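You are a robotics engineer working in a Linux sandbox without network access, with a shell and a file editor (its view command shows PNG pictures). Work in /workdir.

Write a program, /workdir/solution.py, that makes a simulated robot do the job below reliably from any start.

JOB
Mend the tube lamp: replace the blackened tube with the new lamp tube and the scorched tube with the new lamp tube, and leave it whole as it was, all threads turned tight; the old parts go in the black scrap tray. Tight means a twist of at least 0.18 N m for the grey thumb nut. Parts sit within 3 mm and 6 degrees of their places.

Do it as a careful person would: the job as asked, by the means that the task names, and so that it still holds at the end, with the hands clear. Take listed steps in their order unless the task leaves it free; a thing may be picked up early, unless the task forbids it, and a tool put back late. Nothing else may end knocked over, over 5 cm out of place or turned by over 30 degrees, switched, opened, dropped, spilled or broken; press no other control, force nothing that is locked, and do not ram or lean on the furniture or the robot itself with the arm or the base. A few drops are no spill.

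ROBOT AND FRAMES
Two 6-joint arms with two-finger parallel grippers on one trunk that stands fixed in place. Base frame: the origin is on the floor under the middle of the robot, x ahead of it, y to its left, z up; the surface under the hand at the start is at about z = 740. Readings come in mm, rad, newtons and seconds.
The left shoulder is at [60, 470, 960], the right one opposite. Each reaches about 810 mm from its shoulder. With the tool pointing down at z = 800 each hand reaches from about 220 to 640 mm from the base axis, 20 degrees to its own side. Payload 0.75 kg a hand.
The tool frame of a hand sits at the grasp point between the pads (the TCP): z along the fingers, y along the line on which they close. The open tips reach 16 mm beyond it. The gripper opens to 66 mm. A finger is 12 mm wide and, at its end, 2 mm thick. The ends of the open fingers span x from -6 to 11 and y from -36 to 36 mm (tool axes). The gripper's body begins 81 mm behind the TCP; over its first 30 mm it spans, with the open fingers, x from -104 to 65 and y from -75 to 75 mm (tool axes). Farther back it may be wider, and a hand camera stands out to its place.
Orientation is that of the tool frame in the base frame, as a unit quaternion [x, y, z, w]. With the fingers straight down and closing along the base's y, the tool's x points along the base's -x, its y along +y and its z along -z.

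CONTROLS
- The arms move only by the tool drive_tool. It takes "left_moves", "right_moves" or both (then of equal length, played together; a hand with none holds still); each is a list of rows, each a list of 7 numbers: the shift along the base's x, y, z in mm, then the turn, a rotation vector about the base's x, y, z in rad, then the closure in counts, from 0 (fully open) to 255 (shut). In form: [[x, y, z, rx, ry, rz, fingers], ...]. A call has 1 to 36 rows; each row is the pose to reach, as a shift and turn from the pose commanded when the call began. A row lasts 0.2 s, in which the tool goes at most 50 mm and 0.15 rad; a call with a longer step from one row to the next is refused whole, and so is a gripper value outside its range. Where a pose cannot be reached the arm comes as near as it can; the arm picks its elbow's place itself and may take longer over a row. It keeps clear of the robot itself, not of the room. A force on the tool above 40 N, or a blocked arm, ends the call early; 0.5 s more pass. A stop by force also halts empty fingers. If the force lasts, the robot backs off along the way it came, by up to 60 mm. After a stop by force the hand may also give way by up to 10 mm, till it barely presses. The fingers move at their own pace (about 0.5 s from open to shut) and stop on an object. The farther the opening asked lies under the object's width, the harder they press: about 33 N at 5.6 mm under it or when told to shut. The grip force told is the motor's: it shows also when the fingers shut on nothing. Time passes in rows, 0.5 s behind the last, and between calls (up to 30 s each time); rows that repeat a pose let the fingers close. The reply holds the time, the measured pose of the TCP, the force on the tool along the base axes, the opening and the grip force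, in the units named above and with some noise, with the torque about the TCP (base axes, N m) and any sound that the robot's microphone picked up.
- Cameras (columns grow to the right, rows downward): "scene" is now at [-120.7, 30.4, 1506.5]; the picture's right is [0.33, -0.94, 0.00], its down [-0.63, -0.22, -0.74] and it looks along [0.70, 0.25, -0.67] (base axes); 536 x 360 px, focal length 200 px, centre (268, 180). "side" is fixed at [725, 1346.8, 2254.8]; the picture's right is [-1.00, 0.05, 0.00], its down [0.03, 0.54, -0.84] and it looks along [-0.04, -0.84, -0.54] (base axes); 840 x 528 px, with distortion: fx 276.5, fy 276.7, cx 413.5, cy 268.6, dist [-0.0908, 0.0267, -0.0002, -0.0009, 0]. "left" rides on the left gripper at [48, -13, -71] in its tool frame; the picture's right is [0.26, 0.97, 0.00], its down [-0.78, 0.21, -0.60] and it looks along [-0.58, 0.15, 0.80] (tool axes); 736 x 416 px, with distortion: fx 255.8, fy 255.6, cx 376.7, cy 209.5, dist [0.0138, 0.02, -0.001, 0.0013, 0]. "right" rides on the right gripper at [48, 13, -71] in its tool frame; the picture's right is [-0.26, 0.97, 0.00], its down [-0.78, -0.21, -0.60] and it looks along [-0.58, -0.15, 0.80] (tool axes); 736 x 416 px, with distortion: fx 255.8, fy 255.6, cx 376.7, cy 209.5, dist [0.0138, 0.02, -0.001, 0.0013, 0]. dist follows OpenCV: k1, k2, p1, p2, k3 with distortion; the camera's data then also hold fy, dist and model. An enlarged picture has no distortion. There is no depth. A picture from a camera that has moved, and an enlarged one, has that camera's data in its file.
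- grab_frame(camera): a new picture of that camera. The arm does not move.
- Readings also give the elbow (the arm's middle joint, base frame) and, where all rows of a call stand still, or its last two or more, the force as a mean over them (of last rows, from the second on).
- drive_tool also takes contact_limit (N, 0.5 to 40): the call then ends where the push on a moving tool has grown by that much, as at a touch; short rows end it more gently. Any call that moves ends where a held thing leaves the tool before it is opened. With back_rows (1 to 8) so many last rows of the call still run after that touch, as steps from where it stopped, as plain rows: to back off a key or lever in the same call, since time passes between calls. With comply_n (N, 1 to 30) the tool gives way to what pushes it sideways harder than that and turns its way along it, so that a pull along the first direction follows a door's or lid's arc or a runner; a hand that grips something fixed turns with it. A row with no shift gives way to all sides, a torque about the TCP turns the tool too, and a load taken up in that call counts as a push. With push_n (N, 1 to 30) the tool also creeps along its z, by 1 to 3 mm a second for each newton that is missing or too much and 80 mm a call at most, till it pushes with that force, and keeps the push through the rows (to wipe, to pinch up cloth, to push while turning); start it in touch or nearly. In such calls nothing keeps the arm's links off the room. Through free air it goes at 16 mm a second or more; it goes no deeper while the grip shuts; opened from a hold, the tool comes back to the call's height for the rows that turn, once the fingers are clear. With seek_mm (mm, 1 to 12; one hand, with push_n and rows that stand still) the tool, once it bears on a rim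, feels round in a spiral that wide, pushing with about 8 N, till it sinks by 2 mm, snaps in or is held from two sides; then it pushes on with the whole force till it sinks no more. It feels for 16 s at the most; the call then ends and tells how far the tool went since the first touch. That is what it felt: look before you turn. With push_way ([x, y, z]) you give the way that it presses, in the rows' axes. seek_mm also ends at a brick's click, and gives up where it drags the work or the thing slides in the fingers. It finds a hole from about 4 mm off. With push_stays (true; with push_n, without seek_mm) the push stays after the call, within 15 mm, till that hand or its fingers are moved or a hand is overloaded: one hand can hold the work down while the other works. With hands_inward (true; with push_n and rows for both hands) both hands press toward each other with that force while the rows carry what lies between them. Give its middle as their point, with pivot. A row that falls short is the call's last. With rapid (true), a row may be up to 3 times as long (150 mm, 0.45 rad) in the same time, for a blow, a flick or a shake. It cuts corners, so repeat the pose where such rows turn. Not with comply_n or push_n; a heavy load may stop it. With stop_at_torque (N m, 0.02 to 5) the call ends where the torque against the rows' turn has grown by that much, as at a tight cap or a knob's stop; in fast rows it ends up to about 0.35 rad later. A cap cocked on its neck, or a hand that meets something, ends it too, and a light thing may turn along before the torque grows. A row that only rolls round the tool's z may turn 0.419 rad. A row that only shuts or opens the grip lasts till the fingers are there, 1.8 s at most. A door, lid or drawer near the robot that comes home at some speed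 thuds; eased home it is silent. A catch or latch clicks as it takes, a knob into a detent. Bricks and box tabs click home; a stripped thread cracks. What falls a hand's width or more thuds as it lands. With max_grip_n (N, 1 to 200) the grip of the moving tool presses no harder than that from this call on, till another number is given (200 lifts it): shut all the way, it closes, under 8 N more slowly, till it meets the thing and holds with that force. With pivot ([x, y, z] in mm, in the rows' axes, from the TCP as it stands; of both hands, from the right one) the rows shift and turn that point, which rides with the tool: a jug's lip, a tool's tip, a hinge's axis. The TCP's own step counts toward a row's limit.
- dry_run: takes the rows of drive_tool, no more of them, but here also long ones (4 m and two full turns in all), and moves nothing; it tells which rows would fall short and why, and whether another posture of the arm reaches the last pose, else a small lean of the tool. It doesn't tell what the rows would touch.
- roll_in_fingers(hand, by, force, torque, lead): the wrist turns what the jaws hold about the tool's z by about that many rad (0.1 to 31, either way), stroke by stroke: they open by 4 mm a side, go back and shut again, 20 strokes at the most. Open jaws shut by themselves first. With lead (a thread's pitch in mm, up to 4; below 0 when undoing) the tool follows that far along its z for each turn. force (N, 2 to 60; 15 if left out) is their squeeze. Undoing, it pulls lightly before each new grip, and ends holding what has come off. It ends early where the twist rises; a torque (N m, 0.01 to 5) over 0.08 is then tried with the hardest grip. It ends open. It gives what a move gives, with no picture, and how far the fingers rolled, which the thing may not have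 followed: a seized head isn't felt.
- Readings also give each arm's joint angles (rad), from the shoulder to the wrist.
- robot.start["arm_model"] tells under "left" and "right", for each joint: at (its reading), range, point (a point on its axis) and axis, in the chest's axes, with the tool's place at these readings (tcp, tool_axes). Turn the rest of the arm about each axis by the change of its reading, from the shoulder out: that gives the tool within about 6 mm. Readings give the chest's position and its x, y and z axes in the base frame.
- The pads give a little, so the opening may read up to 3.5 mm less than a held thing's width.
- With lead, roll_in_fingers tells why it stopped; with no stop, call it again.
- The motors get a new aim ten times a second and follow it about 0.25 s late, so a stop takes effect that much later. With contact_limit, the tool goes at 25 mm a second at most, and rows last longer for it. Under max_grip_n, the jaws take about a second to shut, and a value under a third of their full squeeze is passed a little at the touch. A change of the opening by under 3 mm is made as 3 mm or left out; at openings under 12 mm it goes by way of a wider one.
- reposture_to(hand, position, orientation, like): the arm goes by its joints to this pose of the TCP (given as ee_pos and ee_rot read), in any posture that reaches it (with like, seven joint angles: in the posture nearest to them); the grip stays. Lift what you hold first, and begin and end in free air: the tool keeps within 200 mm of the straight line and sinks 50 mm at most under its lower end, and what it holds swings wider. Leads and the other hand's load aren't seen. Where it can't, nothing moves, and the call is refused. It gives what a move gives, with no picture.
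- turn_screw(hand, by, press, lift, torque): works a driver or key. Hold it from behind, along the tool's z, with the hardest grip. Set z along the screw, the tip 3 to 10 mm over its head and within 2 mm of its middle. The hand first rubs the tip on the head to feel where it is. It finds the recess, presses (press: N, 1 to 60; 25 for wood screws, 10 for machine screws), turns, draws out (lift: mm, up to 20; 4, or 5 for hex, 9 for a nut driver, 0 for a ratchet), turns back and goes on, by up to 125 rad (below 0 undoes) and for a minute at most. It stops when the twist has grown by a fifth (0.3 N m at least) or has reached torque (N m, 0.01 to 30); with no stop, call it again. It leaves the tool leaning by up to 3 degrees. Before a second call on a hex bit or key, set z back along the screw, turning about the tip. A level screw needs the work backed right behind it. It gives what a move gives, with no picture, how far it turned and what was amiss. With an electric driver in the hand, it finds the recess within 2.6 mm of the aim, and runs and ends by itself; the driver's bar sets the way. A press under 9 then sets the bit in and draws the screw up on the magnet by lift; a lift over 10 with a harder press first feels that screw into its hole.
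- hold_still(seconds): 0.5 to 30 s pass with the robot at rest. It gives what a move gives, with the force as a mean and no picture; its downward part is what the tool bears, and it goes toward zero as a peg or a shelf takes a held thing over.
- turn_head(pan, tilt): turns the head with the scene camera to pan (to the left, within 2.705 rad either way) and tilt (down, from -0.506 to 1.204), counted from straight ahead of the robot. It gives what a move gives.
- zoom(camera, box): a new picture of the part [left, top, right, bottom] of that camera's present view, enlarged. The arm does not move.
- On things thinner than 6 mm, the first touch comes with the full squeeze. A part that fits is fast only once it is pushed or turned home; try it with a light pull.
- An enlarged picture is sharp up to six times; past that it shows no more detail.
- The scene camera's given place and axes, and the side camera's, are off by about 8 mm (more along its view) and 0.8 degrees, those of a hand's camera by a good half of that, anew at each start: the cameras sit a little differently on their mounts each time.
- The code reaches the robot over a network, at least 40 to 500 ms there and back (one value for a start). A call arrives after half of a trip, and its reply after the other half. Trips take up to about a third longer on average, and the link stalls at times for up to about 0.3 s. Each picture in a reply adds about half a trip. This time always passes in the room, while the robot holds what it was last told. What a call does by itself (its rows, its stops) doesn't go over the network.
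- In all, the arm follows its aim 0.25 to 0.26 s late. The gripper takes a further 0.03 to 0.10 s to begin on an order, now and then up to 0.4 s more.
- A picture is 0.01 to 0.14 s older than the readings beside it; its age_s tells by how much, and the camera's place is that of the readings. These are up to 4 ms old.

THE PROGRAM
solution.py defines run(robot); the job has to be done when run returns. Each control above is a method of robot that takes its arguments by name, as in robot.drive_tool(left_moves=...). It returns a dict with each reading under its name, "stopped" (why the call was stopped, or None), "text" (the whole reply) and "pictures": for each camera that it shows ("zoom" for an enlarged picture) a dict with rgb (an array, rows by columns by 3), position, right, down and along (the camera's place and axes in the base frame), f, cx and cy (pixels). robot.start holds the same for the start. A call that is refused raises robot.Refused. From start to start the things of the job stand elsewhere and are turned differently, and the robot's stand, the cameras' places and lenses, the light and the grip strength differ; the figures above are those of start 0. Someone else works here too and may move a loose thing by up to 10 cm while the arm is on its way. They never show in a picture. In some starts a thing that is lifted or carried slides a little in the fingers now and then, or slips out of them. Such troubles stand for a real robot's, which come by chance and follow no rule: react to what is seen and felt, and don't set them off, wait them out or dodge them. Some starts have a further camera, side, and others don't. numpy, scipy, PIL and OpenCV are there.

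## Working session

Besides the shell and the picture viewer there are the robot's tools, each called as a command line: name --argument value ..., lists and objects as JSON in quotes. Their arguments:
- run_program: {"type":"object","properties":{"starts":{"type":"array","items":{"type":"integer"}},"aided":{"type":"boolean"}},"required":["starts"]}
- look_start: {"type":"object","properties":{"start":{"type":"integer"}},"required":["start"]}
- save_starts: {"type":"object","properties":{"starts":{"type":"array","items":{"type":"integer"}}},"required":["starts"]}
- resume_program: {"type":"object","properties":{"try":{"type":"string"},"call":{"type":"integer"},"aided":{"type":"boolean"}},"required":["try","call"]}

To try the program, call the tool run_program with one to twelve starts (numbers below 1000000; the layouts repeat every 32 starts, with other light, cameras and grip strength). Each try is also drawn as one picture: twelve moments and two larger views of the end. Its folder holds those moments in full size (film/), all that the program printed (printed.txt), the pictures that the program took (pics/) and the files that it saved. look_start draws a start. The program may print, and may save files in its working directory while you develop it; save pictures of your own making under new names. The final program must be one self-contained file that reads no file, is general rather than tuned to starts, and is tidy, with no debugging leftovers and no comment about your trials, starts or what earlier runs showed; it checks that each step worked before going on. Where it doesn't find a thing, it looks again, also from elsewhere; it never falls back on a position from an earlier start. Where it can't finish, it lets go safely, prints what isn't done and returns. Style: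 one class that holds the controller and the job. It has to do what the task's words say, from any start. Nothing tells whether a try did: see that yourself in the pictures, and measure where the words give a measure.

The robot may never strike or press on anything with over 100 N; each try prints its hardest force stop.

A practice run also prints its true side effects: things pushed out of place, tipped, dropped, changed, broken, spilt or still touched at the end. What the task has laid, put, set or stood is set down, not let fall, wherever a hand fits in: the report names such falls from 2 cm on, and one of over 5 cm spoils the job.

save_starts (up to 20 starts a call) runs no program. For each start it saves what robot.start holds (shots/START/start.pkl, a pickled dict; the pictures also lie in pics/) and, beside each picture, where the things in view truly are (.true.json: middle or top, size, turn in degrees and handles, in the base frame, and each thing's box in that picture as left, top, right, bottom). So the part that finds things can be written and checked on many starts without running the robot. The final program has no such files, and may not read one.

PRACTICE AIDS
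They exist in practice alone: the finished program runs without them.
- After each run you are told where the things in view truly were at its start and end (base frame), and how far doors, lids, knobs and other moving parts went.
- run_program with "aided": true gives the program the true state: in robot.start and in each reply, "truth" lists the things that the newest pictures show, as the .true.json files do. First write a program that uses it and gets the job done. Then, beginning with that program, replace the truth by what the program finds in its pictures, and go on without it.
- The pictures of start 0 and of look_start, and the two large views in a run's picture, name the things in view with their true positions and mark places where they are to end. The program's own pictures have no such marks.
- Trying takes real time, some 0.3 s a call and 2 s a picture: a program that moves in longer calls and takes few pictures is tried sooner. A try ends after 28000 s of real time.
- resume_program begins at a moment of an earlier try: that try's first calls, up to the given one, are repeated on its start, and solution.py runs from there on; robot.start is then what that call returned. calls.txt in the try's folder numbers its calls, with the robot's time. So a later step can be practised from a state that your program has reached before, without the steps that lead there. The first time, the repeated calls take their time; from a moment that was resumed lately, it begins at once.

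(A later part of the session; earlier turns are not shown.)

```bash
cd /workdir && cat src/c_models.py src/d_ctl.py
```

```text
# ---------------------------------------------------------------- the things

SIDES = (-1, 1)
STUD_X, FLANGE, STUD_TOP = 122.0, 108.0, 119.0
NUT_RADIUS, NUT_HEIGHT = 12.6, 14.0
SLOTS = [shift(x, 60, 22) for x in (-29, 29)]
SOCKETS = [shift(x, 85, 66) for x in (-75, -25, 25, 75)]
LAMP_BOX = (-135, -87, 0), (135, 153, 118)
HOOD_BOX = (-133, -85, 88.5), (133, 85, 134)
REFLECTOR_BOX = (-113, -75, 58), (113, 75, 100)
TRAY_BOX = (-66, -105, 0), (66, 105, 29)
TUBE_BOX = (-16, -140, -10), (16, 13, 10)
NUT_BOX = (-13, -13, 0), (13, 13, 14)
P = dict(cw=64.0, cl=104.0, ch=29.0, ci=0.5, hw=132.3, hd=83.7, fx=110.0, arch=7.6, lip=89.0, hx=39.5, hy=9.1, hz=134.0, hr=4.0, rz=108.3, ry=149.1, rx=130.6,
         lx=100.2, l0=96.2, l1=141.2, wo=132.0, wi=113.6, wf=84.0, wz=87.7, bi=76.7, bz=88.5, li=108.0, lz=84.0,
         bw=16.0, bh=10.0, bl=24.0, br=3.0, gx=7.2, gr=6.0, gl=140.0, pw=6.6, ph=5.4, pl=13.0, tz=66.0, ty=85.0, t1=25.0, t2=75.0,
         fw=112.8, fd=74.6, fz=85.6, fhx=25.0, fhy=4.0, fhz=100.0, sw=105.0, sz=58.0, holer=3.2, nr=12.6, nh=3.3)


def finger_model(width):
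    edges = []
    for s in SIDES:
        inner = width / 2
        edges += [line([-1.4, s * (inner + 0.4), 12], [-21.6, s * (inner + 5.9), -44], [Z], 30, kind="outline"),
                  line([10, s * (inner + 2.8), 14.2], [16.4, s * (inner + 16), -17], [Z], 24, kind="outline"),
                  line([1.4, s * inner, 15.95], [8.2, s * inner, 15.95], [Z], 8, kind="outline")]
    return model(edges)


def finger_hulls(width):
    blade = [[-1, -0.7, 17], [10.5, -0.7, 17], [10.5, 3, 17], [17, 16, -14], [20, 22, -35], [19, 4.5, -35],
             [-29, 6, -58], [-29, 20, -58]]
    root = [[18, 5, -30], [18, 28, -30], [25, 5, -38], [25, 28, -38], [27, 6, -50], [27, 32, -50],
            [22, 7, -62], [26, 45, -64], [-29, 7, -62], [-29, 45, -62]]
    return [(np.array(hull) + width / 2 * Y) * [1, s, 1] for s in SIDES for hull in (blade, root)]


def hood_edges(p=P):
    g = Record(**p)
    across = np.linspace(-0.97, 0.97, 40)
    edges = []
    for s in SIDES:
        edges += [line([s * g.hw, -g.hd, FLANGE], [s * g.hw, g.hd, FLANGE], [Z, s * X], 30),
                  line([s * g.hw, -g.hd, g.lip], [s * g.hw, g.hd, g.lip], [s * X], 20),
                  line([s * g.fx, -g.hd, FLANGE], [s * g.fx, g.hd, FLANGE], [Z], 24, kind="seam"),
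                  line([-g.hx + 3, s * (g.hy - g.hr), g.hz - g.hr], [g.hx - 3, s * (g.hy - g.hr), g.hz - g.hr], [Z, s * Y], 14, radius=g.hr),
                  line([s * (g.hx - g.hr), -g.hy + 2, g.hz - g.hr], [s * (g.hx - g.hr), g.hy - 2, g.hz - g.hr], [Z, s * X], 4, radius=g.hr),
                  edge(np.c_[across * g.fx, 0 * across + s * g.hd, FLANGE + g.arch * (1 - across ** 2)], X, [Z, s * Y]),
                  line([-g.hw, s * g.hd, g.lip], [g.hw, s * g.hd, g.lip], [s * Y], 40)]
        edges += [line([s * g.fx, t * g.hd, FLANGE], [s * g.hw, t * g.hd, FLANGE], [Z, t * Y], 5) for t in SIDES]
    solids = [([-g.hw, -g.hd, g.lip], [g.hw, g.hd, FLANGE]), ([-g.hx, -g.hy, 110], [g.hx, g.hy, g.hz - 1]),
              ([-70, -g.hd, 100], [70, g.hd, FLANGE + 0.7 * g.arch])]
    return edges, solids


def rear_edges(p=P):
    g = Record(**p)
    edges = [line([-g.rx + 3, g.ry - 2, g.rz - 2], [g.rx - 3, g.ry - 2, g.rz - 2], [Z, Y], 40, radius=2)]
    edges += [line([-g.lx, y, g.rz], [g.lx, y, g.rz], [Z], 30) for y in (g.l0, g.l1)]
    for s in SIDES:
        edges += [line([s * (g.rx - 2), g.hd + 3, g.rz - 2], [s * (g.rx - 2), g.ry - 3, g.rz - 2], [Z, s * X], 12, radius=2),
                  line([s * g.lx, g.l0, g.rz], [s * g.lx, g.l1, g.rz], [Z], 8)]
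    return edges, [([-g.rx, g.hd - 1, 0], [g.rx, g.ry, g.rz])]


def closed_lamp(p=P):
    (hood, hood_solids), (rear, rear_solids) = hood_edges(p), rear_edges(p)
    return model(hood + rear, hood_solids + rear_solids, (0, 0, FLANGE))


def frame_edges(p=P):
    g = Record(**p)
    edges = [line([-g.wo, -g.wf, g.wz], [g.wo, -g.wf, g.wz], [Z, -Y], 40),
             line([-105, -g.bi, g.bz], [105, -g.bi, g.bz], [Z, Y], 34)]
    solids = [([-g.wo, -g.wf, 80], [g.wo, -g.bi, g.bz])]
    for s in SIDES:
        edges += [line([s * g.wo, -g.wf, g.wz], [s * g.wo, 84, g.wz], [Z, s * X], 30),
                  line([s * g.wi, -75, g.wz], [s * g.wi, 80, g.wz], [Z, -s * X], 30)]
        edges += [line([s * STUD_X, 0, g.wz + 4], [s * STUD_X, 0, STUD_TOP - 1], [face], 6, radius=3 * t, kind="outline")
                  for t in SIDES for face in [0 * Z]]
        solids.append(np.sort([[s * g.wi, -g.wf, 0], [s * g.wo, 84, g.wz]], 0))
    return edges, solids


def box_edges(low, high, radius=0.0, pitch=3.0):
    """The twelve edges of a box, rounded by a radius."""
    middle, half = (np.array(low) + high) / 2, (np.array(high) - low) / 2 - radius
    edges = []
    for along, a, b in ((X, Y, Z), (Y, Z, X), (Z, X, Y)):
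        count = max(3, int(2 * round(half @ along) / pitch))
        for s in SIDES:
            for t in SIDES:
                edges.append(line(middle + half * (s * a + t * b - along), middle + half * (s * a + t * b + along),
                                  [s * a, t * b], count, radius=radius))
    return edges


def tube_edges(p=P, with_plug=False):
    """The tube, with the origin where its plug leaves its base and the plug along y."""
    g = Record(**p)
    base, plug = ([-g.bw, -g.bl, -g.bh], [g.bw, 0, g.bh]), ([-g.pw, 0, -g.ph], [g.pw, g.pl, g.ph])
    edges = box_edges(*base, radius=g.br, pitch=2.7) + box_edges(*plug, pitch=2.7) * with_plug
    for s in SIDES:
        edges += [line([s * g.gx, -g.bl - 2, 0], [s * g.gx, 5 - g.gl, 0], [0 * Z], 24, radius=t * g.gr, kind="outline") for t in SIDES]
        edges.append(line([s * g.gx - 3, 3 - g.gl, 0], [s * g.gx + 3, 3 - g.gl, 0], [-Y], 3, radius=3, kind="outline"))
    glass = [([s * g.gx - 4.6, 2 - g.gl, -4.6], [s * g.gx + 4.6, -g.bl, 4.6]) for s in SIDES]
    return edges, [base, plug, *glass]


def tube_model(with_plug=True):
    return model(*tube_edges(with_plug=with_plug), (0, -12, 0))


def moved(edges, solids, offset):
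    return [{**e, "points": e["points"] + offset} for e in edges], [np.array(s) + offset for s in solids]


def reflector_edges(p=P):
    g = Record(**p)
    handle = [-g.fhx, -g.fhy, g.fz], [g.fhx, g.fhy, g.fhz]
    edges = box_edges(*handle)
    for s in SIDES:
        edges += [line([s * g.fw, -g.fd, g.fz], [s * g.fw, g.fd, g.fz], [Z], 30),
                  line([-g.fw, s * g.fd, g.fz], [g.fw, s * g.fd, g.fz], [Z], 44)]
    return edges, [handle]


def reflector_model():
    return model(*reflector_edges(), (0, 0, 86))


def open_lamp(sockets=(), reflector=False):
    """The lamp without its hood, with its reflector or with tubes in the given sockets."""
    parts = [frame_edges(), rear_edges(), *[moved(*tube_edges(), SOCKETS[k][:3, 3]) for k in sockets]]
    parts += [reflector_edges()] if reflector else []
    return model(sum((edges for edges, _ in parts), []), sum((solids for _, solids in parts), []), (0, 20, 88))


def hood_model(p=P):
    edges, solids = hood_edges(p)
    return model(edges + [ring([s * STUD_X, 0, FLANGE], p["holer"], 10) for s in SIDES], solids, (0, 0, FLANGE))


def nut_model(p=P):
    return model([ring(NUT_HEIGHT * Z, p["nr"], 32), ring(NUT_HEIGHT * Z, p["nh"], 10)], centre=(0, 0, NUT_HEIGHT))


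def scrap_model(p=P):
    edges = []
    for out, half, length in ((X, p["cw"], p["cl"]), (Y, p["cl"], p["cw"])):
        for way in (-out, out):
            along = (length - 10) * np.cross(Z, way)
            for middle, face in ((half * way + p["ch"] * Z, 0.15 * Z - way), ((half - p["ci"]) * way, way)):
                edges.append(line(middle - along, middle + along, [face], round(length / 20) * 8, kind="rim"))
    return model(edges, centre=(0, 0, 29))


def stock_model():
    """The blue tray with the new tubes in it."""
    edges, solids = [], []
    for across, along, half, length in ((X, Y, 65, 90), (Y, X, 100, 55)):
        for out in (-across, across):
            for inset, z, faces in ((0, 11.5, [Z, out]), (3, 11.5, [Z, -out]), (2, 0, [out])):
                middle = (half - inset) * out + z * Z
                edges.append(line(middle - length * along, middle + length * along, faces, length // 3 + 3))
    for slot in SLOTS:
        tube, tube_solids = moved(*tube_edges(with_plug=True), slot[:3, 3])
        edges, solids = edges + tube, solids + tube_solids
    return model(edges, solids, (0, 0, 20))

# ---------------------------------------------------------------- the controller and the job

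OPEN = 66.0
TIGHT = 0.28
BASE_WIDTH, GLASS_WIDTH = 30.8, 25.5
CARRY_LEVEL = 935.0
STANDING = (6, 6, 2.5, 0.5, 0.5, 2)
HANDOVER = shift(370, 0, 1080) @ turn(Y, 10) @ turn(X, -90)
BASE_GRIP = pinch([0, -12, -7], 90, 25)
GLASS_GRIP = turn(Y, 180) @ pinch([0, -65, -6], 90, 20)
DROOP = shift(y=-3) @ turn(X, 3.5)
NUT_GRIP = pinch([0, 0, 3], 0)
LEANS = (0, 10, -10, 20, -20, 30)
NUDGES = [(0, 0, 0), (0, 0, 0), (1.5, 0, 0), (-1.5, 0, 0), (0, 1.5, 0), (0, -1.5, 0), (3, 0, 0), (-3, 0, 0)]


def make_thing(name, shape, box, pose, **handling):
    """level: the height at which its frame rests; floors: where else it may land, over the table; swing: how far
    it may turn unseen. handling: grips, width, squeeze, slip (in the fingers) and so on."""
    return Record(**{"name": name, "shape": shape, "box": box, "pose": pose, "level": pose[2, 3], "floors": (),
                     "swing": 60, "tilts": (0,), "doubt": STANDING, "mounted": False, "socket": None, **handling})


def resting(thing):
    return shift(*thing.pose[:2, 3], thing.level) @ turn(Z, yaw_of(thing.pose))


class Mender:
    def __init__(self, robot):
        self.robot = robot
        self.reading = robot.start
        self.left, self.right = self.make_arm("left", -1), self.make_arm("right", 1)
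        self.arms = [self.left, self.right]
        self.lamp = self.hood = self.reflector = self.stock = self.scrap = None
        self.loose = []
        self.views = []
        self.replies = ""
        self.tries = 0

    def make_arm(self, name, sign):
        arm = Record(name=name, sign=sign, shoulder=np.array([60.0, -470.0 * sign, 960.0]), opening=OPEN,
                     thing=None, held=None, synced=False, driven=np.zeros(6, bool),
                     offsets=np.zeros(6), way=np.zeros(6), give=np.zeros(6), bias=np.zeros((2, 6)))
        picture = self.robot.start["pictures"].get(name) or self.robot.grab_frame(camera=name)["pictures"][name]
        camera = shift(*picture["position"])
        camera[:3, :3] = Rotation.from_matrix(np.c_[picture["right"], picture["down"], picture["along"]]).as_matrix()
        arm.camera = inverse(self.read_pose(arm)) @ camera
        arm.command = self.joints(arm)
        return arm

    # ---- readings

    def call(self, control, **arguments):
        try:
            self.reading = getattr(self.robot, control)(**arguments)
        except self.robot.Refused as refusal:
            raise InterruptedError(f"the robot refused {control} ({refusal})") from refusal
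        self.replies += self.reading["text"]
        return self.reading

    def read_pose(self, arm):
        pose = shift(*self.reading[arm.name + "_ee_pos"])
        pose[:3, :3] = Rotation.from_quat(self.reading[arm.name + "_ee_rot"]).as_matrix()
        return pose

    def joints(self, arm):
        """The joints' readings, made finer with the TCP's."""
        q = np.array(self.reading[arm.name + "_joint angles"])[JOINTS]
        slope = jacobian(arm, q)[:3]
        rest = self.reading[arm.name + "_ee_pos"] - forward(arm, q)[:3, 3]
        return q + slope.T @ np.linalg.solve(slope @ slope.T + 4e4 * np.eye(3), rest)

    def width(self, arm):
        return self.reading[arm.name + "_gripper_width"]

    def tool(self, arm):
        """The tool's true pose, as far as the joints' offsets are known."""
        return forward(arm, self.joints(arm) + arm.offsets)

    def margin(self, arm, poses):
        """How far the arm stays from its limits (rad, or 100 mm of its reach) at a pose or at each of a stack."""
        q = solve(arm, poses) - arm.offsets
        wrist = np.linalg.norm(poses[..., :3, 3] - WRIST * poses[..., :3, 2] - arm.shoulder, axis=-1)
        return np.minimum(np.minimum(q - JOINT_LOW, JOINT_HIGH - q).min(-1), (REACH - wrist) / 100)

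    def lifted_margin(self, arm, poses, lift=50):
        return np.minimum(self.margin(arm, poses), self.margin(arm, shift(z=lift) @ poses))

    # ---- motion

    def lag(self, arm, q, way):
        """How far each joint comes to rest from its command after moving the given way."""
        load = gravity(q)
        sag = [0.0005, 0.001, 0.007, 0, 0.0005, 0] + load * [0, 0.048, 0, 0, 0.015, 0]
        friction = [0.0025, 0.002, 0.004, 0.0025, 0.004, 0.0035] + abs(load) * [0, 0.03, 0.011, 0, 0, 0]
        return sag - way * friction + (arm.bias[0] * (1 - way) + arm.bias[1] * (1 + way)) / 2

    def commands(self, arm, path, force=(0, 0, 0)):
        """Joint commands that lead the joints along a path in spite of sag and friction, and end with a push."""
        anchor = self.joints(arm)
        lag = anchor - arm.command + arm.give
        give = jacobian(arm, path[-1])[:3].T @ force / 1000 / STIFFNESS
        arm.driven = np.zeros(6, bool)
        result = []
        for q, share in zip(path, ease(len(path))):
            moved = abs(q - anchor) > 0.0012
            arm.way = np.where(moved, np.sign(q - anchor), arm.way)
            arm.driven |= moved
            lag = np.where(moved, self.lag(arm, q, arm.way), lag)
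            anchor = np.where(moved, q, anchor)
            result.append(q - lag + arm.give + share * (give - arm.give))
        arm.give = give
        return result

    def send(self, arm, commands, openings=None, **options):
        openings = [arm.opening] * len(commands) if openings is None else openings
        rows = []
        last = arm.command
        for q, opening in zip(commands, openings):
            step = difference(forward(arm, q), forward(arm, last))
            parts = int(max(norm(step[:3]) / 45, norm(step[3:]) / (0.42 if options.get("rapid") else 0.14))) + 1
            rows += [(last + (q - last) * (k + 1) / parts, opening) for k in range(parts)]
            last = q
        for first in range(0, len(rows), 36):
            origin, moves, spin = forward(arm, arm.command), [], np.zeros(3)
            for q, opening in rows[first:first + 36]:
                step = difference(forward(arm, q), origin)
                if norm(step[3:]) > 1 and step[3:] @ spin < 0:
                    step[3:] -= 2 * np.pi * unit(step[3:])
                spin = step[3:]
                moves.append([*map(float, step), float(np.clip(255 * (1 - opening / OPEN), 0, 255))])
            stopped = self.call("drive_tool", **{arm.name + "_moves": moves}, **options)["stopped"]
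            arm.command, arm.opening = q, opening
            for each in self.arms if stopped else ():
                each.command, each.give, each.synced = self.joints(each), np.zeros(6), False
            self.check_hold(arm)
            if stopped:
                raise InterruptedError(f"the {arm.name} arm was stopped")

    def check_path(self, arm, path):
        """Raise InterruptedError if a joint path would bring the hand up against the other one."""
        gaps = hand_gaps([forward(arm, q + arm.offsets) for q in path], [self.tool(self.arms[arm is self.left])])
        if gaps.min() < 35: print("      gap", gaps.min().round())  #D
        if gaps.min() < min(14, gaps[0] - 3):
            raise InterruptedError("the hands are in each other's way")

    def check_hold(self, arm):
        """Raise InterruptedError if what the hand carried has left it."""
        thing = arm.thing
        if thing and self.width(arm) < thing.width - 5:
            thing.pose, arm.thing = self.tool(arm) @ arm.held, None
            raise InterruptedError(f"the {thing.name} slipped out of the fingers")

    def route(self, arm, start, goal, speed, spin):
        """Joint angles along a straight line, with the wrist turning the way that its limits allow."""
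        q0, q1 = start + arm.offsets, solve(arm, goal)
        origin = forward(arm, q0)[:3, 3]
        count = int(np.ceil(5 * max(norm(goal[:3, 3] - origin) / speed, abs(q1 - q0)[[0, 3, 5]].max() / spin,
                                    norm(difference(goal, forward(arm, q0))[3:]) / spin))) + 2
        path = []
        for share in ease(count):
            pose = forward(arm, q0 + share * (q1 - q0))
            pose[:3, 3] = origin + share * (goal[:3, 3] - origin)
            path.append(solve(arm, pose) - arm.offsets)
        return path

    def move(self, arm, *goals, speed=140, spin=0.45, free=True, force=(0, 0, 0), **options):
        path = [self.joints(arm)]
        for goal in goals:
            path += self.route(arm, path[-1], goal, speed, spin)
        self.check_path(arm, path)
        self.send(arm, self.commands(arm, path[1:], force), **options)
        self.note(arm, path[-1], free)  #D
        if free:
            error = np.clip(self.joints(arm) - path[-1], -0.012, 0.012)
            for k, way in enumerate(SIDES):
                arm.bias[k] += 0.15 * error * (arm.driven & (arm.way == way))

    def settle(self, arm, goal, within=0.8, tries=4):
        for _ in range(tries):
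            error = difference(goal, self.tool(arm))
            if norm(error[:3]) < within and norm(error[3:]) < 0.012:
                break
            self.move(arm, goal, speed=30)

    def jump(self, arm, goal):
        """Go by the joints through free air; this also makes the command known."""
        q = solve(arm, goal) - arm.offsets
        command = self.commands(arm, [q])[0]
        pose = forward(arm, command)
        self.call("reposture_to", hand=arm.name, position=pose[:3, 3].tolist(),
                  orientation=Rotation.from_matrix(pose[:3, :3]).as_quat().tolist(),
                  like=np.insert(command, 2, 0).tolist())
        arm.command, arm.synced = command, True
        self.note(arm, q, "jump")  #D
        self.check_hold(arm)

    def travel(self, arm, goal):
        """Go to a goal by way of a level that clears everything on the table."""
        here = self.tool(arm)
        raised = [within_reach(arm, shift(z=max(CARRY_LEVEL - pose[2, 3], 0)) @ pose) for pose in (here, goal)]
        if not arm.synced:
            self.move(arm, raised[0])
            self.jump(arm, self.tool(arm))
        elif norm(goal[:2, 3] - here[:2, 3]) < 25 and norm(difference(goal, here)[3:]) < 0.3:
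            raised = []
        self.move(arm, *[pose for pose in raised if pose[2, 3] < CARRY_LEVEL + 1], within_reach(arm, goal))

    def play(self, arm, *parts, **options):
        """One call made of joint paths, of poses to go to slowly and of openings for the fingers."""
        path, openings, opening = [self.joints(arm)], [], arm.opening
        for part in parts:
            if np.isscalar(part):
                part, opening = path[-1:] * 2, part
            elif isinstance(part, np.ndarray):
                part = self.route(arm, path[-1], part, 40, 0.45)
            path += part
            openings += [opening] * len(part)
        self.send(arm, self.commands(arm, path[1:]), openings, **options)

    def press(self, arm, force):
        """Make the hand push with a force on what it touches, whatever it pushed with before."""
        q = self.joints(arm)
        slope = jacobian(arm, q)
        arm.way = np.clip(np.linalg.solve(slope, np.r_[unit(force), 0, 0, 0]) / 0.0003, -1, 1)
        arm.give = slope[:3].T @ force / 1000 / STIFFNESS
        goal = q - self.lag(arm, q, arm.way) + arm.give
        self.send(arm, [arm.command + share * (goal - arm.command) for share in ease(4)])

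    def relax(self, arm):
        self.press(arm, np.zeros(3))

    def shove(self, arm, goal, beyond, force):
        """One brisk push: the hand is sent beyond a goal for a moment, and ends pushing there with a force."""
        far, near = (solve(arm, pose) - arm.offsets for pose in (shift(*beyond) @ goal, goal))
        command = self.commands(arm, [far], force)[0]
        self.send(arm, [command] + [command + near - far] * 2)

    def twist(self, arm):
        """The torque, in N m, that holds the wrist back from where it was told to roll."""
        q = self.joints(arm)
        return (STIFFNESS * arm.way * (arm.command + self.lag(arm, q, arm.way) - q))[5]

    def grip(self, arm, opening, force=None):
        options = {} if force is None else {"max_grip_n": force}
        self.send(arm, [arm.command] * 2, [opening] * 2, **options)
        return self.width(arm)

    def park(self, arm):
        self.travel(arm, hand([290, -560 * arm.sign, 1060], 0))

    # ---- seeing

    def look(self, arm, masked=True):
        picture = self.robot.grab_frame(camera=arm.name)["pictures"][arm.name]
        tool = self.tool(arm)
        view = make_view(picture, tool @ arm.camera)
        view.arm, view.q, view.tool, view.width = arm, self.joints(arm), tool, self.width(arm)
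        view.picture = picture  #D
        if masked:
            self.mask_fingers(view)
        return view

    def mask_fingers(self, view):
        for hull in finger_hulls(view.width):
            block(view, apply(view.tool, hull))

    def calibrate_camera(self, arm, views):
        """Find how the camera sits on the hand from the edges of the open fingers."""
        shape = finger_model(views[0].width)
        for view in views:
            view.pose = arm.camera
        starts = [locate(view, shape, np.eye(4), (4, 4, 4, 0.6, 0.6, 0.6), 25).pose for view in views[:3]]
        fit = max((track(views, shape, start, (4, 4, 4, 0.5, 0.5, 0.5), (6, 4, 3)) for start in starts),
                  key=lambda f: f.score)
        arm.camera = inverse(fit.pose) @ arm.camera
        print(arm.name, "camera", arm.camera[:3, 3], fit.share)  #D
        for view in views:
            view.pose = view.tool @ arm.camera
            self.mask_fingers(view)

    def calibrate_joints(self, fixes):
        """Fit the joints' offsets and the lamp's place to sightings of the lamp."""
        def residuals(x):
            lamp, offsets = on_table(*x[12:]), {"left": x[:6], "right": x[6:12]}
            rows = [x[:12] / 0.06]
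            for arm, q, relative in fixes:
                error = difference(lamp @ shift(z=FLANGE), forward(arm, q + offsets[arm.name]) @ relative @ shift(z=FLANGE))
                rows.append(np.r_[error[:3] / 1.5, error[3:] / 0.005])
            return np.concatenate(rows)
        start = np.r_[self.left.offsets, self.right.offsets, self.lamp.pose[:2, 3], yaw_of(self.lamp.pose)]
        x = least_squares(residuals, least_squares(residuals, start, loss="soft_l1").x, loss="cauchy", f_scale=2).x
        self.left.offsets, self.right.offsets, self.lamp.pose = x[:6], x[6:12], on_table(*x[12:])

    def viewpoints(self, arm, target, count, distances, floor):
        """Well spread tool poses from which the camera sees a point from above, clear of the fingers."""
        random = np.random.default_rng(0)
        sight = unit(np.array([-0.3, -0.13 * arm.sign, 0.93]))
        across = unit(np.cross(target - arm.shoulder, Z))
        poses = []
        for lean in (20, 35, 50, 65):
            for _ in range(600):
                pose = (turn(across, random.uniform(-10, lean)) @ turn(np.cross(across, Z), random.uniform(-15, 15))
                        @ hand([0, 0, 0], random.uniform(-160, 160)))
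                line_of_sight = pose[:3, :3] @ sight
                pose[:3, 3] = target - random.uniform(*distances) * line_of_sight - apply(pose, arm.camera[:3, 3])
                if line_of_sight[2] < -0.55 and pose[2, 3] > floor and pose[0, 3] > 200 and self.margin(arm, pose) > 0.08:
                    poses.append(pose)
            if len(poses) > 80:
                break
        if not poses:
            return []
        angles = np.array([solve(arm, pose) for pose in poses]) * [2, 2, 1.5, 1, 1, 0.5]
        chosen = [int(np.linalg.norm(angles - angles.mean(0), axis=1).argmin())]
        while len(chosen) < min(count, len(poses)):
            chosen.append(int(np.linalg.norm(angles[:, None] - angles[chosen], axis=2).min(1).argmax()))
        return [poses[k] for k in sorted(chosen, key=lambda k: angles[k, 5])]

    def aimed(self, arm, target, distance):
        """A tool pose from which the camera sees a point between the fingers, from as high above as it can."""
        sight = unit(np.array([-0.36, -0.13 * arm.sign, 0.92]))
        outward = np.degrees(np.arctan2(*(target - arm.shoulder)[1::-1]))
        for lean in range(-20, 60, 5):
            pose = hand([0, 0, 0], outward, lean)
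            pose[:3, 3] = target - apply(pose, arm.camera[:3, 3] + distance * sight)
            if self.margin(arm, pose) > 0.1:
                return pose
        return None

    def overlook(self, arm, targets):
        poses = [self.aimed(arm, np.array([*target, TABLE + 50]), 460) for target in targets]
        views = []
        for pose in poses:
            if pose is not None and pose[2, 3] > 980:
                self.jump(arm, pose)
                views.append(self.look(arm, masked=False))
        self.park(arm)
        return views
```

```bash
cd /workdir && cat src/e_find.py src/f_plan.py
```

```text
    # ---- finding things

    def best_fit(self, views, shape, low, high, yaws, cell=4.0, floor=TABLE, doubt=(10, 10, 6, 2, 2, 4), swing=False):
        """All fits of a model that stands somewhere in a region, the best first."""
        fits = []
        for view in views:
            for guess in search(view, shape, low, high, yaws, cell, 2 if len(views) > 1 else 5, floor):
                fits.append(locate(view, shape, guess, doubt, 10, swing))
                fits[-1].view = view
        return sorted(fits, key=lambda fit: -fit.score)

    def survey(self):
        """Look over the table, find the lamp and calibrate both arms on it."""
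        for arm in self.arms:
            self.jump(arm, hand([290, -560 * arm.sign, 1060], 0))
        for arm, targets in ((self.left, [(420, 720), (600, 620), (420, 500), (600, 380), (430, 300), (440, 150), (430, 0)]),
                             (self.right, [(420, -450), (600, -300), (420, -200), (620, -60), (430, -40), (440, 120)])):
            views = self.overlook(arm, targets)
            self.calibrate_camera(arm, views)
            self.views += views
        shape, doubt = closed_lamp(), (20, 20, 20, 4, 4, 4)
        fits = self.best_fit(self.views[3:7] + self.views[-4:], shape, (280, -200), (620, 480), np.arange(-170, -9, 4.0),
                             doubt=doubt, swing=True)
        if fits[0].share < 0.65:
            raise RuntimeError("the lamp is not to be seen")
        self.lamp = make_thing("lamp", shape, LAMP_BOX, on_table(*fits[0].pose[:2, 3], yaw_of(fits[0].pose)))
        fixes = [(fit.view.arm, fit.view.q, inverse(fit.view.tool) @ fit.pose) for fit in fits
                 if fit.share > 0.65 and fit.score > 0.5 * fits[0].score and norm(fit.pose[:3, 3] - fits[0].pose[:3, 3]) < 120]
        for arm in self.arms:
            self.calibrate_joints(fixes)
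            for pose in self.viewpoints(arm, apply(self.lamp.pose, [0, 20, FLANGE]), 7, (170, 300), 930):
                self.jump(arm, pose)
                view = self.look(arm)
                self.views.append(view)
                fit = locate(view, shape, self.lamp.pose, doubt, 45, True)
                if fit.share > 0.65 and fit.support > 60:
                    fixes.append((arm, view.q, inverse(view.tool) @ fit.pose))
                    self.calibrate_joints(fixes)
            self.park(arm)
        print(np.degrees(self.left.offsets), np.degrees(self.right.offsets), self.lamp.pose[:2, 3], yaw_of(self.lamp.pose), len(fixes))  #D
        for view in self.views:
            view.tool = forward(view.arm, view.q + view.arm.offsets)
            view.pose = view.tool @ view.arm.camera

    def map_table(self):
        """Find the trays, the table's edges and whatever else stands on it."""
        own = [[view for view in self.views if view.arm is arm] for arm in self.arms]
        trays = []
        for name, shape, views, low, high in (("tube tray", stock_model(), own[0][:5], (280, 200), (640, 780)),
                                              ("scrap tray", scrap_model(), own[1][:5], (280, -580), (660, -20))):
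            fit = self.best_fit(views, shape, low, high, np.arange(-180, 0, 5.0))[0]
            if fit.share < 0.7:
                raise RuntimeError(f"the {name} is not to be seen")
            trays.append(make_thing(name, shape, TRAY_BOX, on_table(*fit.pose[:2, 3], yaw_of(fit.pose))))
        self.stock, self.scrap = trays
        likeness = np.concatenate([wood_likeness(views, self.lamp.pose) for views in own])
        votes, looks = (likeness > 0.55).sum(0), np.isfinite(likeness).sum(0)
        wood = (votes > 0) & (votes >= 0.5 * looks) | (looks == 0) & footprint(self.lamp.pose, LAMP_BOX, 70)
        wood |= footprint(self.lamp.pose, LAMP_BOX, 12)
        rows = np.flatnonzero(wood[:, 30:80].mean(1) > 0.7)
        top = np.zeros_like(wood)
        top[rows[0]:rows[-1] + 1, np.flatnonzero(wood[rows].mean(0) > 0.5)[0]:] = True
        clutter = top & ~wood & (MAP_POINTS[..., 0] > 500)
        for tray in trays:
            clutter &= ~footprint(tray.pose, TRAY_BOX, 25)
        self.from_edge = depths(top)
        self.from_clutter = depths(cv2.morphologyEx(clutter.astype(np.uint8), cv2.MORPH_OPEN, np.ones((9, 9))) == 0)
        self.views = []

    def look_past(self, arm):
        """A view in which what the hand carries is blanked out."""
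        view = self.look(arm)
        if arm.thing:
            block(view, apply(view.tool @ arm.held, corners(*np.array(arm.thing.box) + [[-2], [2]])))
        return view

    def is_apart(self, thing, pose):
        """Whether a place is not that of the thing's twin."""
        return all(norm(pose[:2, 3] - other.pose[:2, 3]) > 15
                   for other in self.loose if other is not thing and other.name == thing.name)

    def fix(self, arm, thing, reach=25, doubt=None):
        """Correct a thing's place from where the hand is now; tell whether it is seen there.

        Without a doubt given, a poor fit is also tried farther along the thing's edges, in case it was moved."""
        view = self.look_past(arm)
        fit = max((locate(view, thing.shape, resting(thing) @ about(thing.shape.centre, turn(X, tilt)), doubt or thing.doubt, reach)
                   for tilt in thing.tilts), key=lambda fit: fit.score)
        if fit.share < 0.85 and doubt is None:
            for step in np.concatenate([np.outer((-75, -50, -25, 25, 50, 75), axis) for axis in (X, Y)]):
                rival = locate(view, thing.shape, resting(thing) @ shift(*step), thing.doubt, 25)
                if rival.share > max(fit.share + 0.05, 0.75) and rival.score > fit.score + 3 and self.is_apart(thing, rival.pose):
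                    fit = rival
        self.debug("fix " + thing.name, view, thing.shape, fit, thing.pose)  #D
        seen = fit.share > 0.55 and fit.support > 8 and fit.spread[:2].max() < 3.6
        if seen:
            thing.pose = fit.pose
        return seen

    def find(self, arm, thing):
        """Search for a thing round its last known place, from above and from other sides; wider after each mishap."""
        size, reach = norm(np.subtract(*thing.box)[:2]), 150 + 40 * self.tries
        middle = facing(arm, shift(*apply(resting(thing), thing.shape.centre)))
        yaws = yaw_of(thing.pose) + np.arange(-thing.swing, thing.swing + 1, 5.0)
        levels = [thing.level] + [TABLE + floor for floor in thing.floors if abs(TABLE + floor - thing.level) > 6]
        for offset in [0 * X, 0.85 * Y, -0.85 * Y, -0.6 * X, 0.6 * X][bool(arm.thing):]:
            pose = self.aimed(arm, apply(middle, reach * offset), 110 + reach + 0.4 * size)
            if pose is None or pose[2, 3] < CARRY_LEVEL - 30:
                continue
            self.travel(arm, pose)
            view = self.look_past(arm)
            fits = [fit for level in levels
                    for fit in self.best_fit([view], thing.shape, thing.pose[:2, 3] - reach, thing.pose[:2, 3] + reach,
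                                             yaws, 1 + size / 120, level)
                    if fit.cover > 0.33 and fit.spread[:2].max() < 3.6 and self.is_apart(thing, fit.pose)]
            fit = max(fits, key=lambda fit: fit.score, default=None)
            if fit: self.debug("find " + thing.name, view, thing.shape, fit, thing.pose)  #D
            if fit and fit.share > 0.72 and fit.support > 8:
                thing.pose = fit.pose
                if thing.floors and abs(fit.pose[2, 3] - thing.level) > 5:
                    thing.level = fit.pose[2, 3]
                return
        raise InterruptedError(f"the {thing.name} is not to be seen")

    def fix_held(self, arm):
        """Measure how the thing lies in the fingers. A larger slip is believed only where it fits clearly better."""
        view, thing = self.look(arm), arm.thing
        guess = view.tool @ arm.held
        fit = locate(view, thing.shape, guess, np.minimum(thing.slip, (2, 2, 1, 0.6, 0.6, 0.6)), 10)
        slipped = max((locate(view, thing.shape, view.tool @ about(9 * Z, turn(Y, tilt)) @ arm.held, thing.slip, 25)
                       for tilt in (0, -6, 6)), key=lambda fit: fit.score)
        if slipped.score > fit.score + 1: print(f"      loose {slipped.score:.1f} {slipped.share:.2f} tight {fit.score:.1f} {fit.share:.2f}")  #D
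        if slipped.score > fit.score + 4:
            fit = slipped
        self.debug("held " + thing.name, view, thing.shape, fit, guess)  #D
        if fit.share > 0.5:
            arm.held = inverse(view.tool) @ fit.pose

    # ---- taking and leaving things

    def hover(self, arm, thing, relative, opening=None):
        """Bring the hand to a pose that is tied to a thing, and see the thing from there."""
        for _ in range(3):
            self.travel(arm, thing.pose @ relative)
            if opening is not None and opening != arm.opening:
                self.grip(arm, opening)
            expected = thing.pose
            if not self.fix(arm, thing):
                self.find(arm, thing)
            elif norm(difference(thing.pose @ relative, expected @ relative)[:3]) < 15:
                return
        raise InterruptedError(f"the {thing.name} is not where it seemed to be")

    def close_in(self, arm, thing, grip, opening, back=70):
        """Put the open fingers round a grip on a thing, looking on the way down."""
        self.hover(arm, thing, grip @ shift(z=-back), opening)
        for heights, speed in (((22,), 70), ((6, 0), 40)):
            expected = thing.pose @ grip
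            self.move(arm, *[shift(z=height) @ expected for height in heights], speed=speed)
            if not self.fix(arm, thing, 15) or norm(difference(thing.pose @ grip, expected)[:3]) > 9:
                raise InterruptedError(f"the {thing.name} has gone from its place")
        self.settle(arm, thing.pose @ grip, 1.0, 2)
        self.show(arm, "closed in", thing.pose @ grip)  #D
        miss = difference(thing.pose @ grip, self.tool(arm))
        if norm(miss[:2]) > 4 or not -4 < miss[2] < 5:
            raise InterruptedError(f"the fingers don't get round the {thing.name}")

    def grasp(self, arm, thing):
        if abs(self.grip(arm, 0, thing.squeeze) - thing.width) > 3.5:
            raise InterruptedError(f"the fingers missed the {thing.name}")
        arm.thing, arm.held = thing, inverse(self.tool(arm)) @ thing.pose
        self.show(arm, "grasped " + thing.name, thing.pose)  #D

    def pick(self, arm, thing, grip):
        """Lift a thing that lies free."""
        self.close_in(arm, thing, grip, min(thing.width + 20, 44))
        self.grasp(arm, thing)
        self.move(arm, shift(z=45) @ self.tool(arm), speed=50)
        self.fix_held(arm)

    def let_go(self, arm, room=16):
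        """Stop pushing and open the fingers by so much."""
        self.relax(arm)
        if arm.thing:
            arm.thing.pose, arm.thing = self.tool(arm) @ arm.held, None
        self.grip(arm, min(self.width(arm) + room, OPEN))

    def put_down(self, arm, place, room=16):
        """Carry the thing to a place, lower it until it rests there and leave it."""
        thing = arm.thing
        self.travel(arm, shift(z=35) @ place @ inverse(arm.held))
        self.fix_held(arm)
        goal = place @ inverse(arm.held)
        self.move(arm, shift(z=7) @ goal, speed=50)
        thing.level = place[2, 3]
        for depth in range(1, 17, 3):
            self.move(arm, shift(z=-depth) @ goal, speed=15, free=False)
            self.show(arm, f"down {depth}", goal)  #D
            if self.tool(arm)[2, 3] > goal[2, 3] - depth + 2.5:
                break
        else:
            raise InterruptedError(f"the {thing.name} finds nothing to rest on")
        self.let_go(arm, room)
        self.move(arm, shift(z=45) @ self.tool(arm), speed=60)

    # ---- planning

    def room(self, *things):
        """The distance of each of the map's cells from the trays, the loose things and the given ones."""
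        covered = [footprint(thing.pose, thing.box) for thing in (self.stock, self.scrap, *self.loose, *things)]
        return depths(~np.any(covered, 0))

    def holder_margin(self, lamps):
        """The right arm's margin for pressing on the middle of the lamp's rear housing."""
        place = facing(self.right, lamps @ shift(0, 125, FLANGE))
        return np.max([self.lifted_margin(self.right, place @ pinch([0, 0, 0], 0, lean), 30) for lean in (35, 50)], 0)

    def holder_grip(self, socket, brace):
        """How the right hand best presses on the lamp, in line with a socket and clear of the left hand there."""
        arm, lamp, grips, worth = self.right, resting(self.lamp), [], []
        places = [shift(x, y, FLANGE) for x in range(-75, 116, 38) for y in (114 - brace, 128 - brace)] + [shift(124, y, 88) for y in (-45, 45)]
        tilts = list(product(range(-40, 41, 20), range(20, 61, 10), (0, 90, -90, 150, -150)))
        for swing, lean, roll in tilts:
            tilt = hand([0, 0, 0], swing, lean) @ turn(Z, roll)
            tips = apply(tilt, [[0, 0, 16], [9.6, 0, 16]])
            grips += list(facing(arm, lamp @ places) @ shift(*-tips[tips[:, 2].argmin()]) @ tilt)
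            worth += [-abs(place[0, 3] - SOCKETS[socket][0, 3]) / 4 - abs(place[1, 3] - 100) / 20
                      - abs(swing) / 8 - ((lean - 30) / 8) ** 2 - abs(roll) / 50 for place in places]
        grips, worth = np.array(grips), worth + np.random.default_rng(self.tries).normal(0, 2 * self.tries, len(worth))
        body = hand_points(grips)[:, HAND_POINTS[:, 2] < -50]
        clear = body[..., 2].min(1) > TABLE + 45
        for obstacle, height in ((depths(~footprint(lamp, LAMP_BOX)), 124), (self.room(), 80), (self.from_clutter, 250)):
            clear &= ((map_values(obstacle, body) > 12) | (body[..., 2] > TABLE + height)).all(1)
        margins = self.lifted_margin(arm, grips, 30)
        usable = np.flatnonzero(clear & (margins > 0))
        busy = [lamp @ SOCKETS[socket] @ shift(0, y, z) @ BASE_GRIP for y, z in ((2, 0), (-18, 0), (-18, 35), (0, 35), (-30, 70), (-30, 120))]
        if len(usable):
            gaps = hand_gaps(grips[usable], busy)
            best = (worth[usable] + 2 * np.minimum(gaps, 30) + 400 * np.minimum(margins[usable], 0.08)).argmax()
            g = inverse(lamp) @ grips[usable[best]]; print("holder", socket, apply(g, [5, 0, 16])[:2].round(), tilts[usable[best] // len(places)], gaps[best].round(), margins[usable[best]].round(2))  #D
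            if gaps[best] > 18:
                return inverse(lamp) @ grips[usable[best]]
        return None

    def nut_margins(self, lamps, side):
        return np.array([self.lifted_margin(arm, facing(arm, lamps @ shift(side * STUD_X, 0, FLANGE)) @ NUT_GRIP, 30)
                         for arm in self.arms])

    def working_margin(self, lamps):
        """How well the arms reach all that they have to do on the lamp, for a stack of its poses."""
        margins = [self.lifted_margin(self.left, lamps @ socket @ shift(y=y) @ BASE_GRIP, 40)
                   for socket in SOCKETS[::3] for y in (4, -18)]
        margins += [self.nut_margins(lamps, side).max(0) for side in SIDES]
        return np.min([*margins, self.holder_margin(lamps)], 0)

    def choose_grip(self, thing, *poses):
        """The arm and the grip that suit a thing best in all of these poses."""
        def worth(option):
            arm, grip = option
            return min(*self.lifted_margin(arm, np.array(poses) @ grip), 0.2) - 0.3 * (1 + grip[2, 2]) - 0.01 * arm.sign
        arm, grip = max(((arm, grip) for arm in self.arms for grip in thing.grips), key=worth)
        if self.margin(arm, np.array(poses) @ grip).min() < 0:
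            raise RuntimeError(f"the {thing.name} is out of reach")
        return arm, grip

    def plate_margins(self, poses):
        """The margins for holding the hood, or the reflector on it, by arm and grip."""
        return np.array([self.lifted_margin(arm, poses @ grip, 70) for arm in self.arms for grip in self.hood.grips])

    def way_is_clear(self, start, end):
        """Whether the hood can be carried from one pose to the other without coming near the clutter."""
        arm, grip = self.choose_grip(self.hood, start, end)
        path = self.route(arm, solve(arm, start @ grip) - arm.offsets, end @ grip, 200, 1)
        poses = np.array([forward(arm, q + arm.offsets) for q in path]) @ inverse(grip)
        return least(self.from_clutter, poses, HOOD_BOX).min() > 15

    def lamp_can_slide(self, goal, room):
        """Whether the lamp gets to a pose without coming nearer to anything than it is now, or than is safe."""
        here = resting(self.lamp)
        step = difference(goal, here)
        poses = np.array([shift(*share * step[:3]) @ here @ rotation(share * step[3:]) for share in np.linspace(0, 1, 9)])
        gaps = least(np.minimum(room, self.from_clutter), poses, LAMP_BOX)
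        return gaps.min() >= min(gaps[0] - 2, 12)

    def plan_bench(self, stay):
        """Where the lamp is best worked on (None: where it is), and where its hood can wait meanwhile.

        stay is what it is worth, in mm of dragging, to leave the lamp where it stands."""
        here, room = resting(self.lamp), self.room()
        steps = np.array([[x, y, 0] for x in range(-150, 151, 10) for y in range(-300, 201, 10)])
        lamps = np.concatenate([[here], arrange(here[:3, 3] + steps, yaw_of(here) + np.arange(-70, 21, 10))])
        cost = np.linalg.norm(lamps[:, :2, 3] - here[:2, 3], axis=1) + 3 * np.degrees(np.arccos(np.clip(lamps[:, :2, 0] @ here[:2, 0], -1, 1)))
        cost += 1.2 * np.maximum(waist_lever(self.left, lamps) - 250, 0)
        spare = np.min([least(self.from_clutter, lamps, LAMP_BOX) - 10, least(self.from_edge, lamps, LAMP_BOX),
                        least(room, lamps, LAMP_BOX) - 35, 100 * self.working_margin(lamps) - 2], 0)
        spare[0] = min(least(room, lamps[:1], LAMP_BOX)[0] - 35, 100 * self.working_margin(here) - 2)
        cost[1:] += 12 * np.maximum(12 - spare[1:], 0)
        cost[0] += (150 - 40 * spare[0]) * (spare[0] < 0) - stay

        points = MAP_POINTS[::2, ::2][(np.minimum(room, self.from_clutter)[::2, ::2] > 90) & (self.from_edge[::2, ::2] > 50)]
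        hoods = arrange(points[points[:, 0] < 720] - HOOD_BOX[0][2] * Z, np.arange(-180, 180, 10))
        clear = np.min([least(self.from_clutter, hoods, HOOD_BOX) - 10, least(room, hoods, HOOD_BOX),
                        least(self.from_edge, hoods, HOOD_BOX) + 40], 0)
        hoods, clear = hoods[clear > 5], clear[clear > 5]
        reaches = self.plate_margins(hoods) > 0.08

        plans = []
        for k in np.argsort(cost)[:250]:
            if plans and cost[k] > min(plan.cost for plan in plans):
                break
            usable = np.flatnonzero(reaches[self.plate_margins(lamps[k]) > (0.12 if k else 0.03)].any(0))
            if not len(usable) or not self.lamp_can_slide(lamps[k], room):
                continue
            gap = np.minimum(clear[usable], least(depths(~footprint(lamps[k], LAMP_BOX)), hoods[usable], HOOD_BOX) - 6 * (k > 0))
            extra = 8 * np.maximum(28 - gap, 0) + np.linalg.norm(hoods[usable, :2, 3] - lamps[k][:2, 3], axis=1) / 20
            for j in np.argsort(extra)[:40:3]:
                if gap[j] > 5 and self.way_is_clear(lamps[k], hoods[usable[j]]):
                    plans.append(Record(lamp=lamps[k] if k else None, hood=hoods[usable[j]], cost=cost[k] + extra[j]))
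                    plans[-1].gap, plans[-1].spare = gap[j], spare[k]  #D
                    break
        if not plans:
            raise RuntimeError("there is no room for the hood")
        return min(plans, key=lambda plan: plan.cost)

    def nut_place(self, arm):
        """A bare spot near the arm's hand where a nut is out of the way."""
        hood = Record(pose=self.hood_place, box=HOOD_BOX)
        clear = np.min([self.room(hood) - 45, self.from_edge - 35, self.from_clutter - 110,
                        depths(~footprint(self.lamp.pose, LAMP_BOX)) - 110], 0)[::2, ::2]
        places = facing(arm, arrange(MAP_POINTS[::2, ::2].reshape(-1, 3), [0]))
        worth = np.minimum(np.minimum(clear.ravel(), 50 * (self.lifted_margin(arm, places @ NUT_GRIP, 80) - 0.1)), 15)
        return places[(worth - np.linalg.norm(places[:, :3, 3] - self.tool(arm)[:3, 3], axis=1) / 100).argmax()]

    def bare_place(self, arm):
        """A spot of the table where the hand can leave whatever it carries."""
        thing = arm.thing
        room = np.min([self.room(self.lamp), self.from_edge, self.from_clutter - 40], 0)
        places = arrange(MAP_POINTS[::4, ::4].reshape(-1, 3) - thing.box[0][2] * Z, range(0, 360, 20))
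        places = places @ turn(Y, 180 * (arm.held[2, 2] > 0))
        reach = 150 * self.lifted_margin(arm, places @ inverse(arm.held))
        return places[np.minimum(least(room, places, thing.box), reach).argmax()]
```

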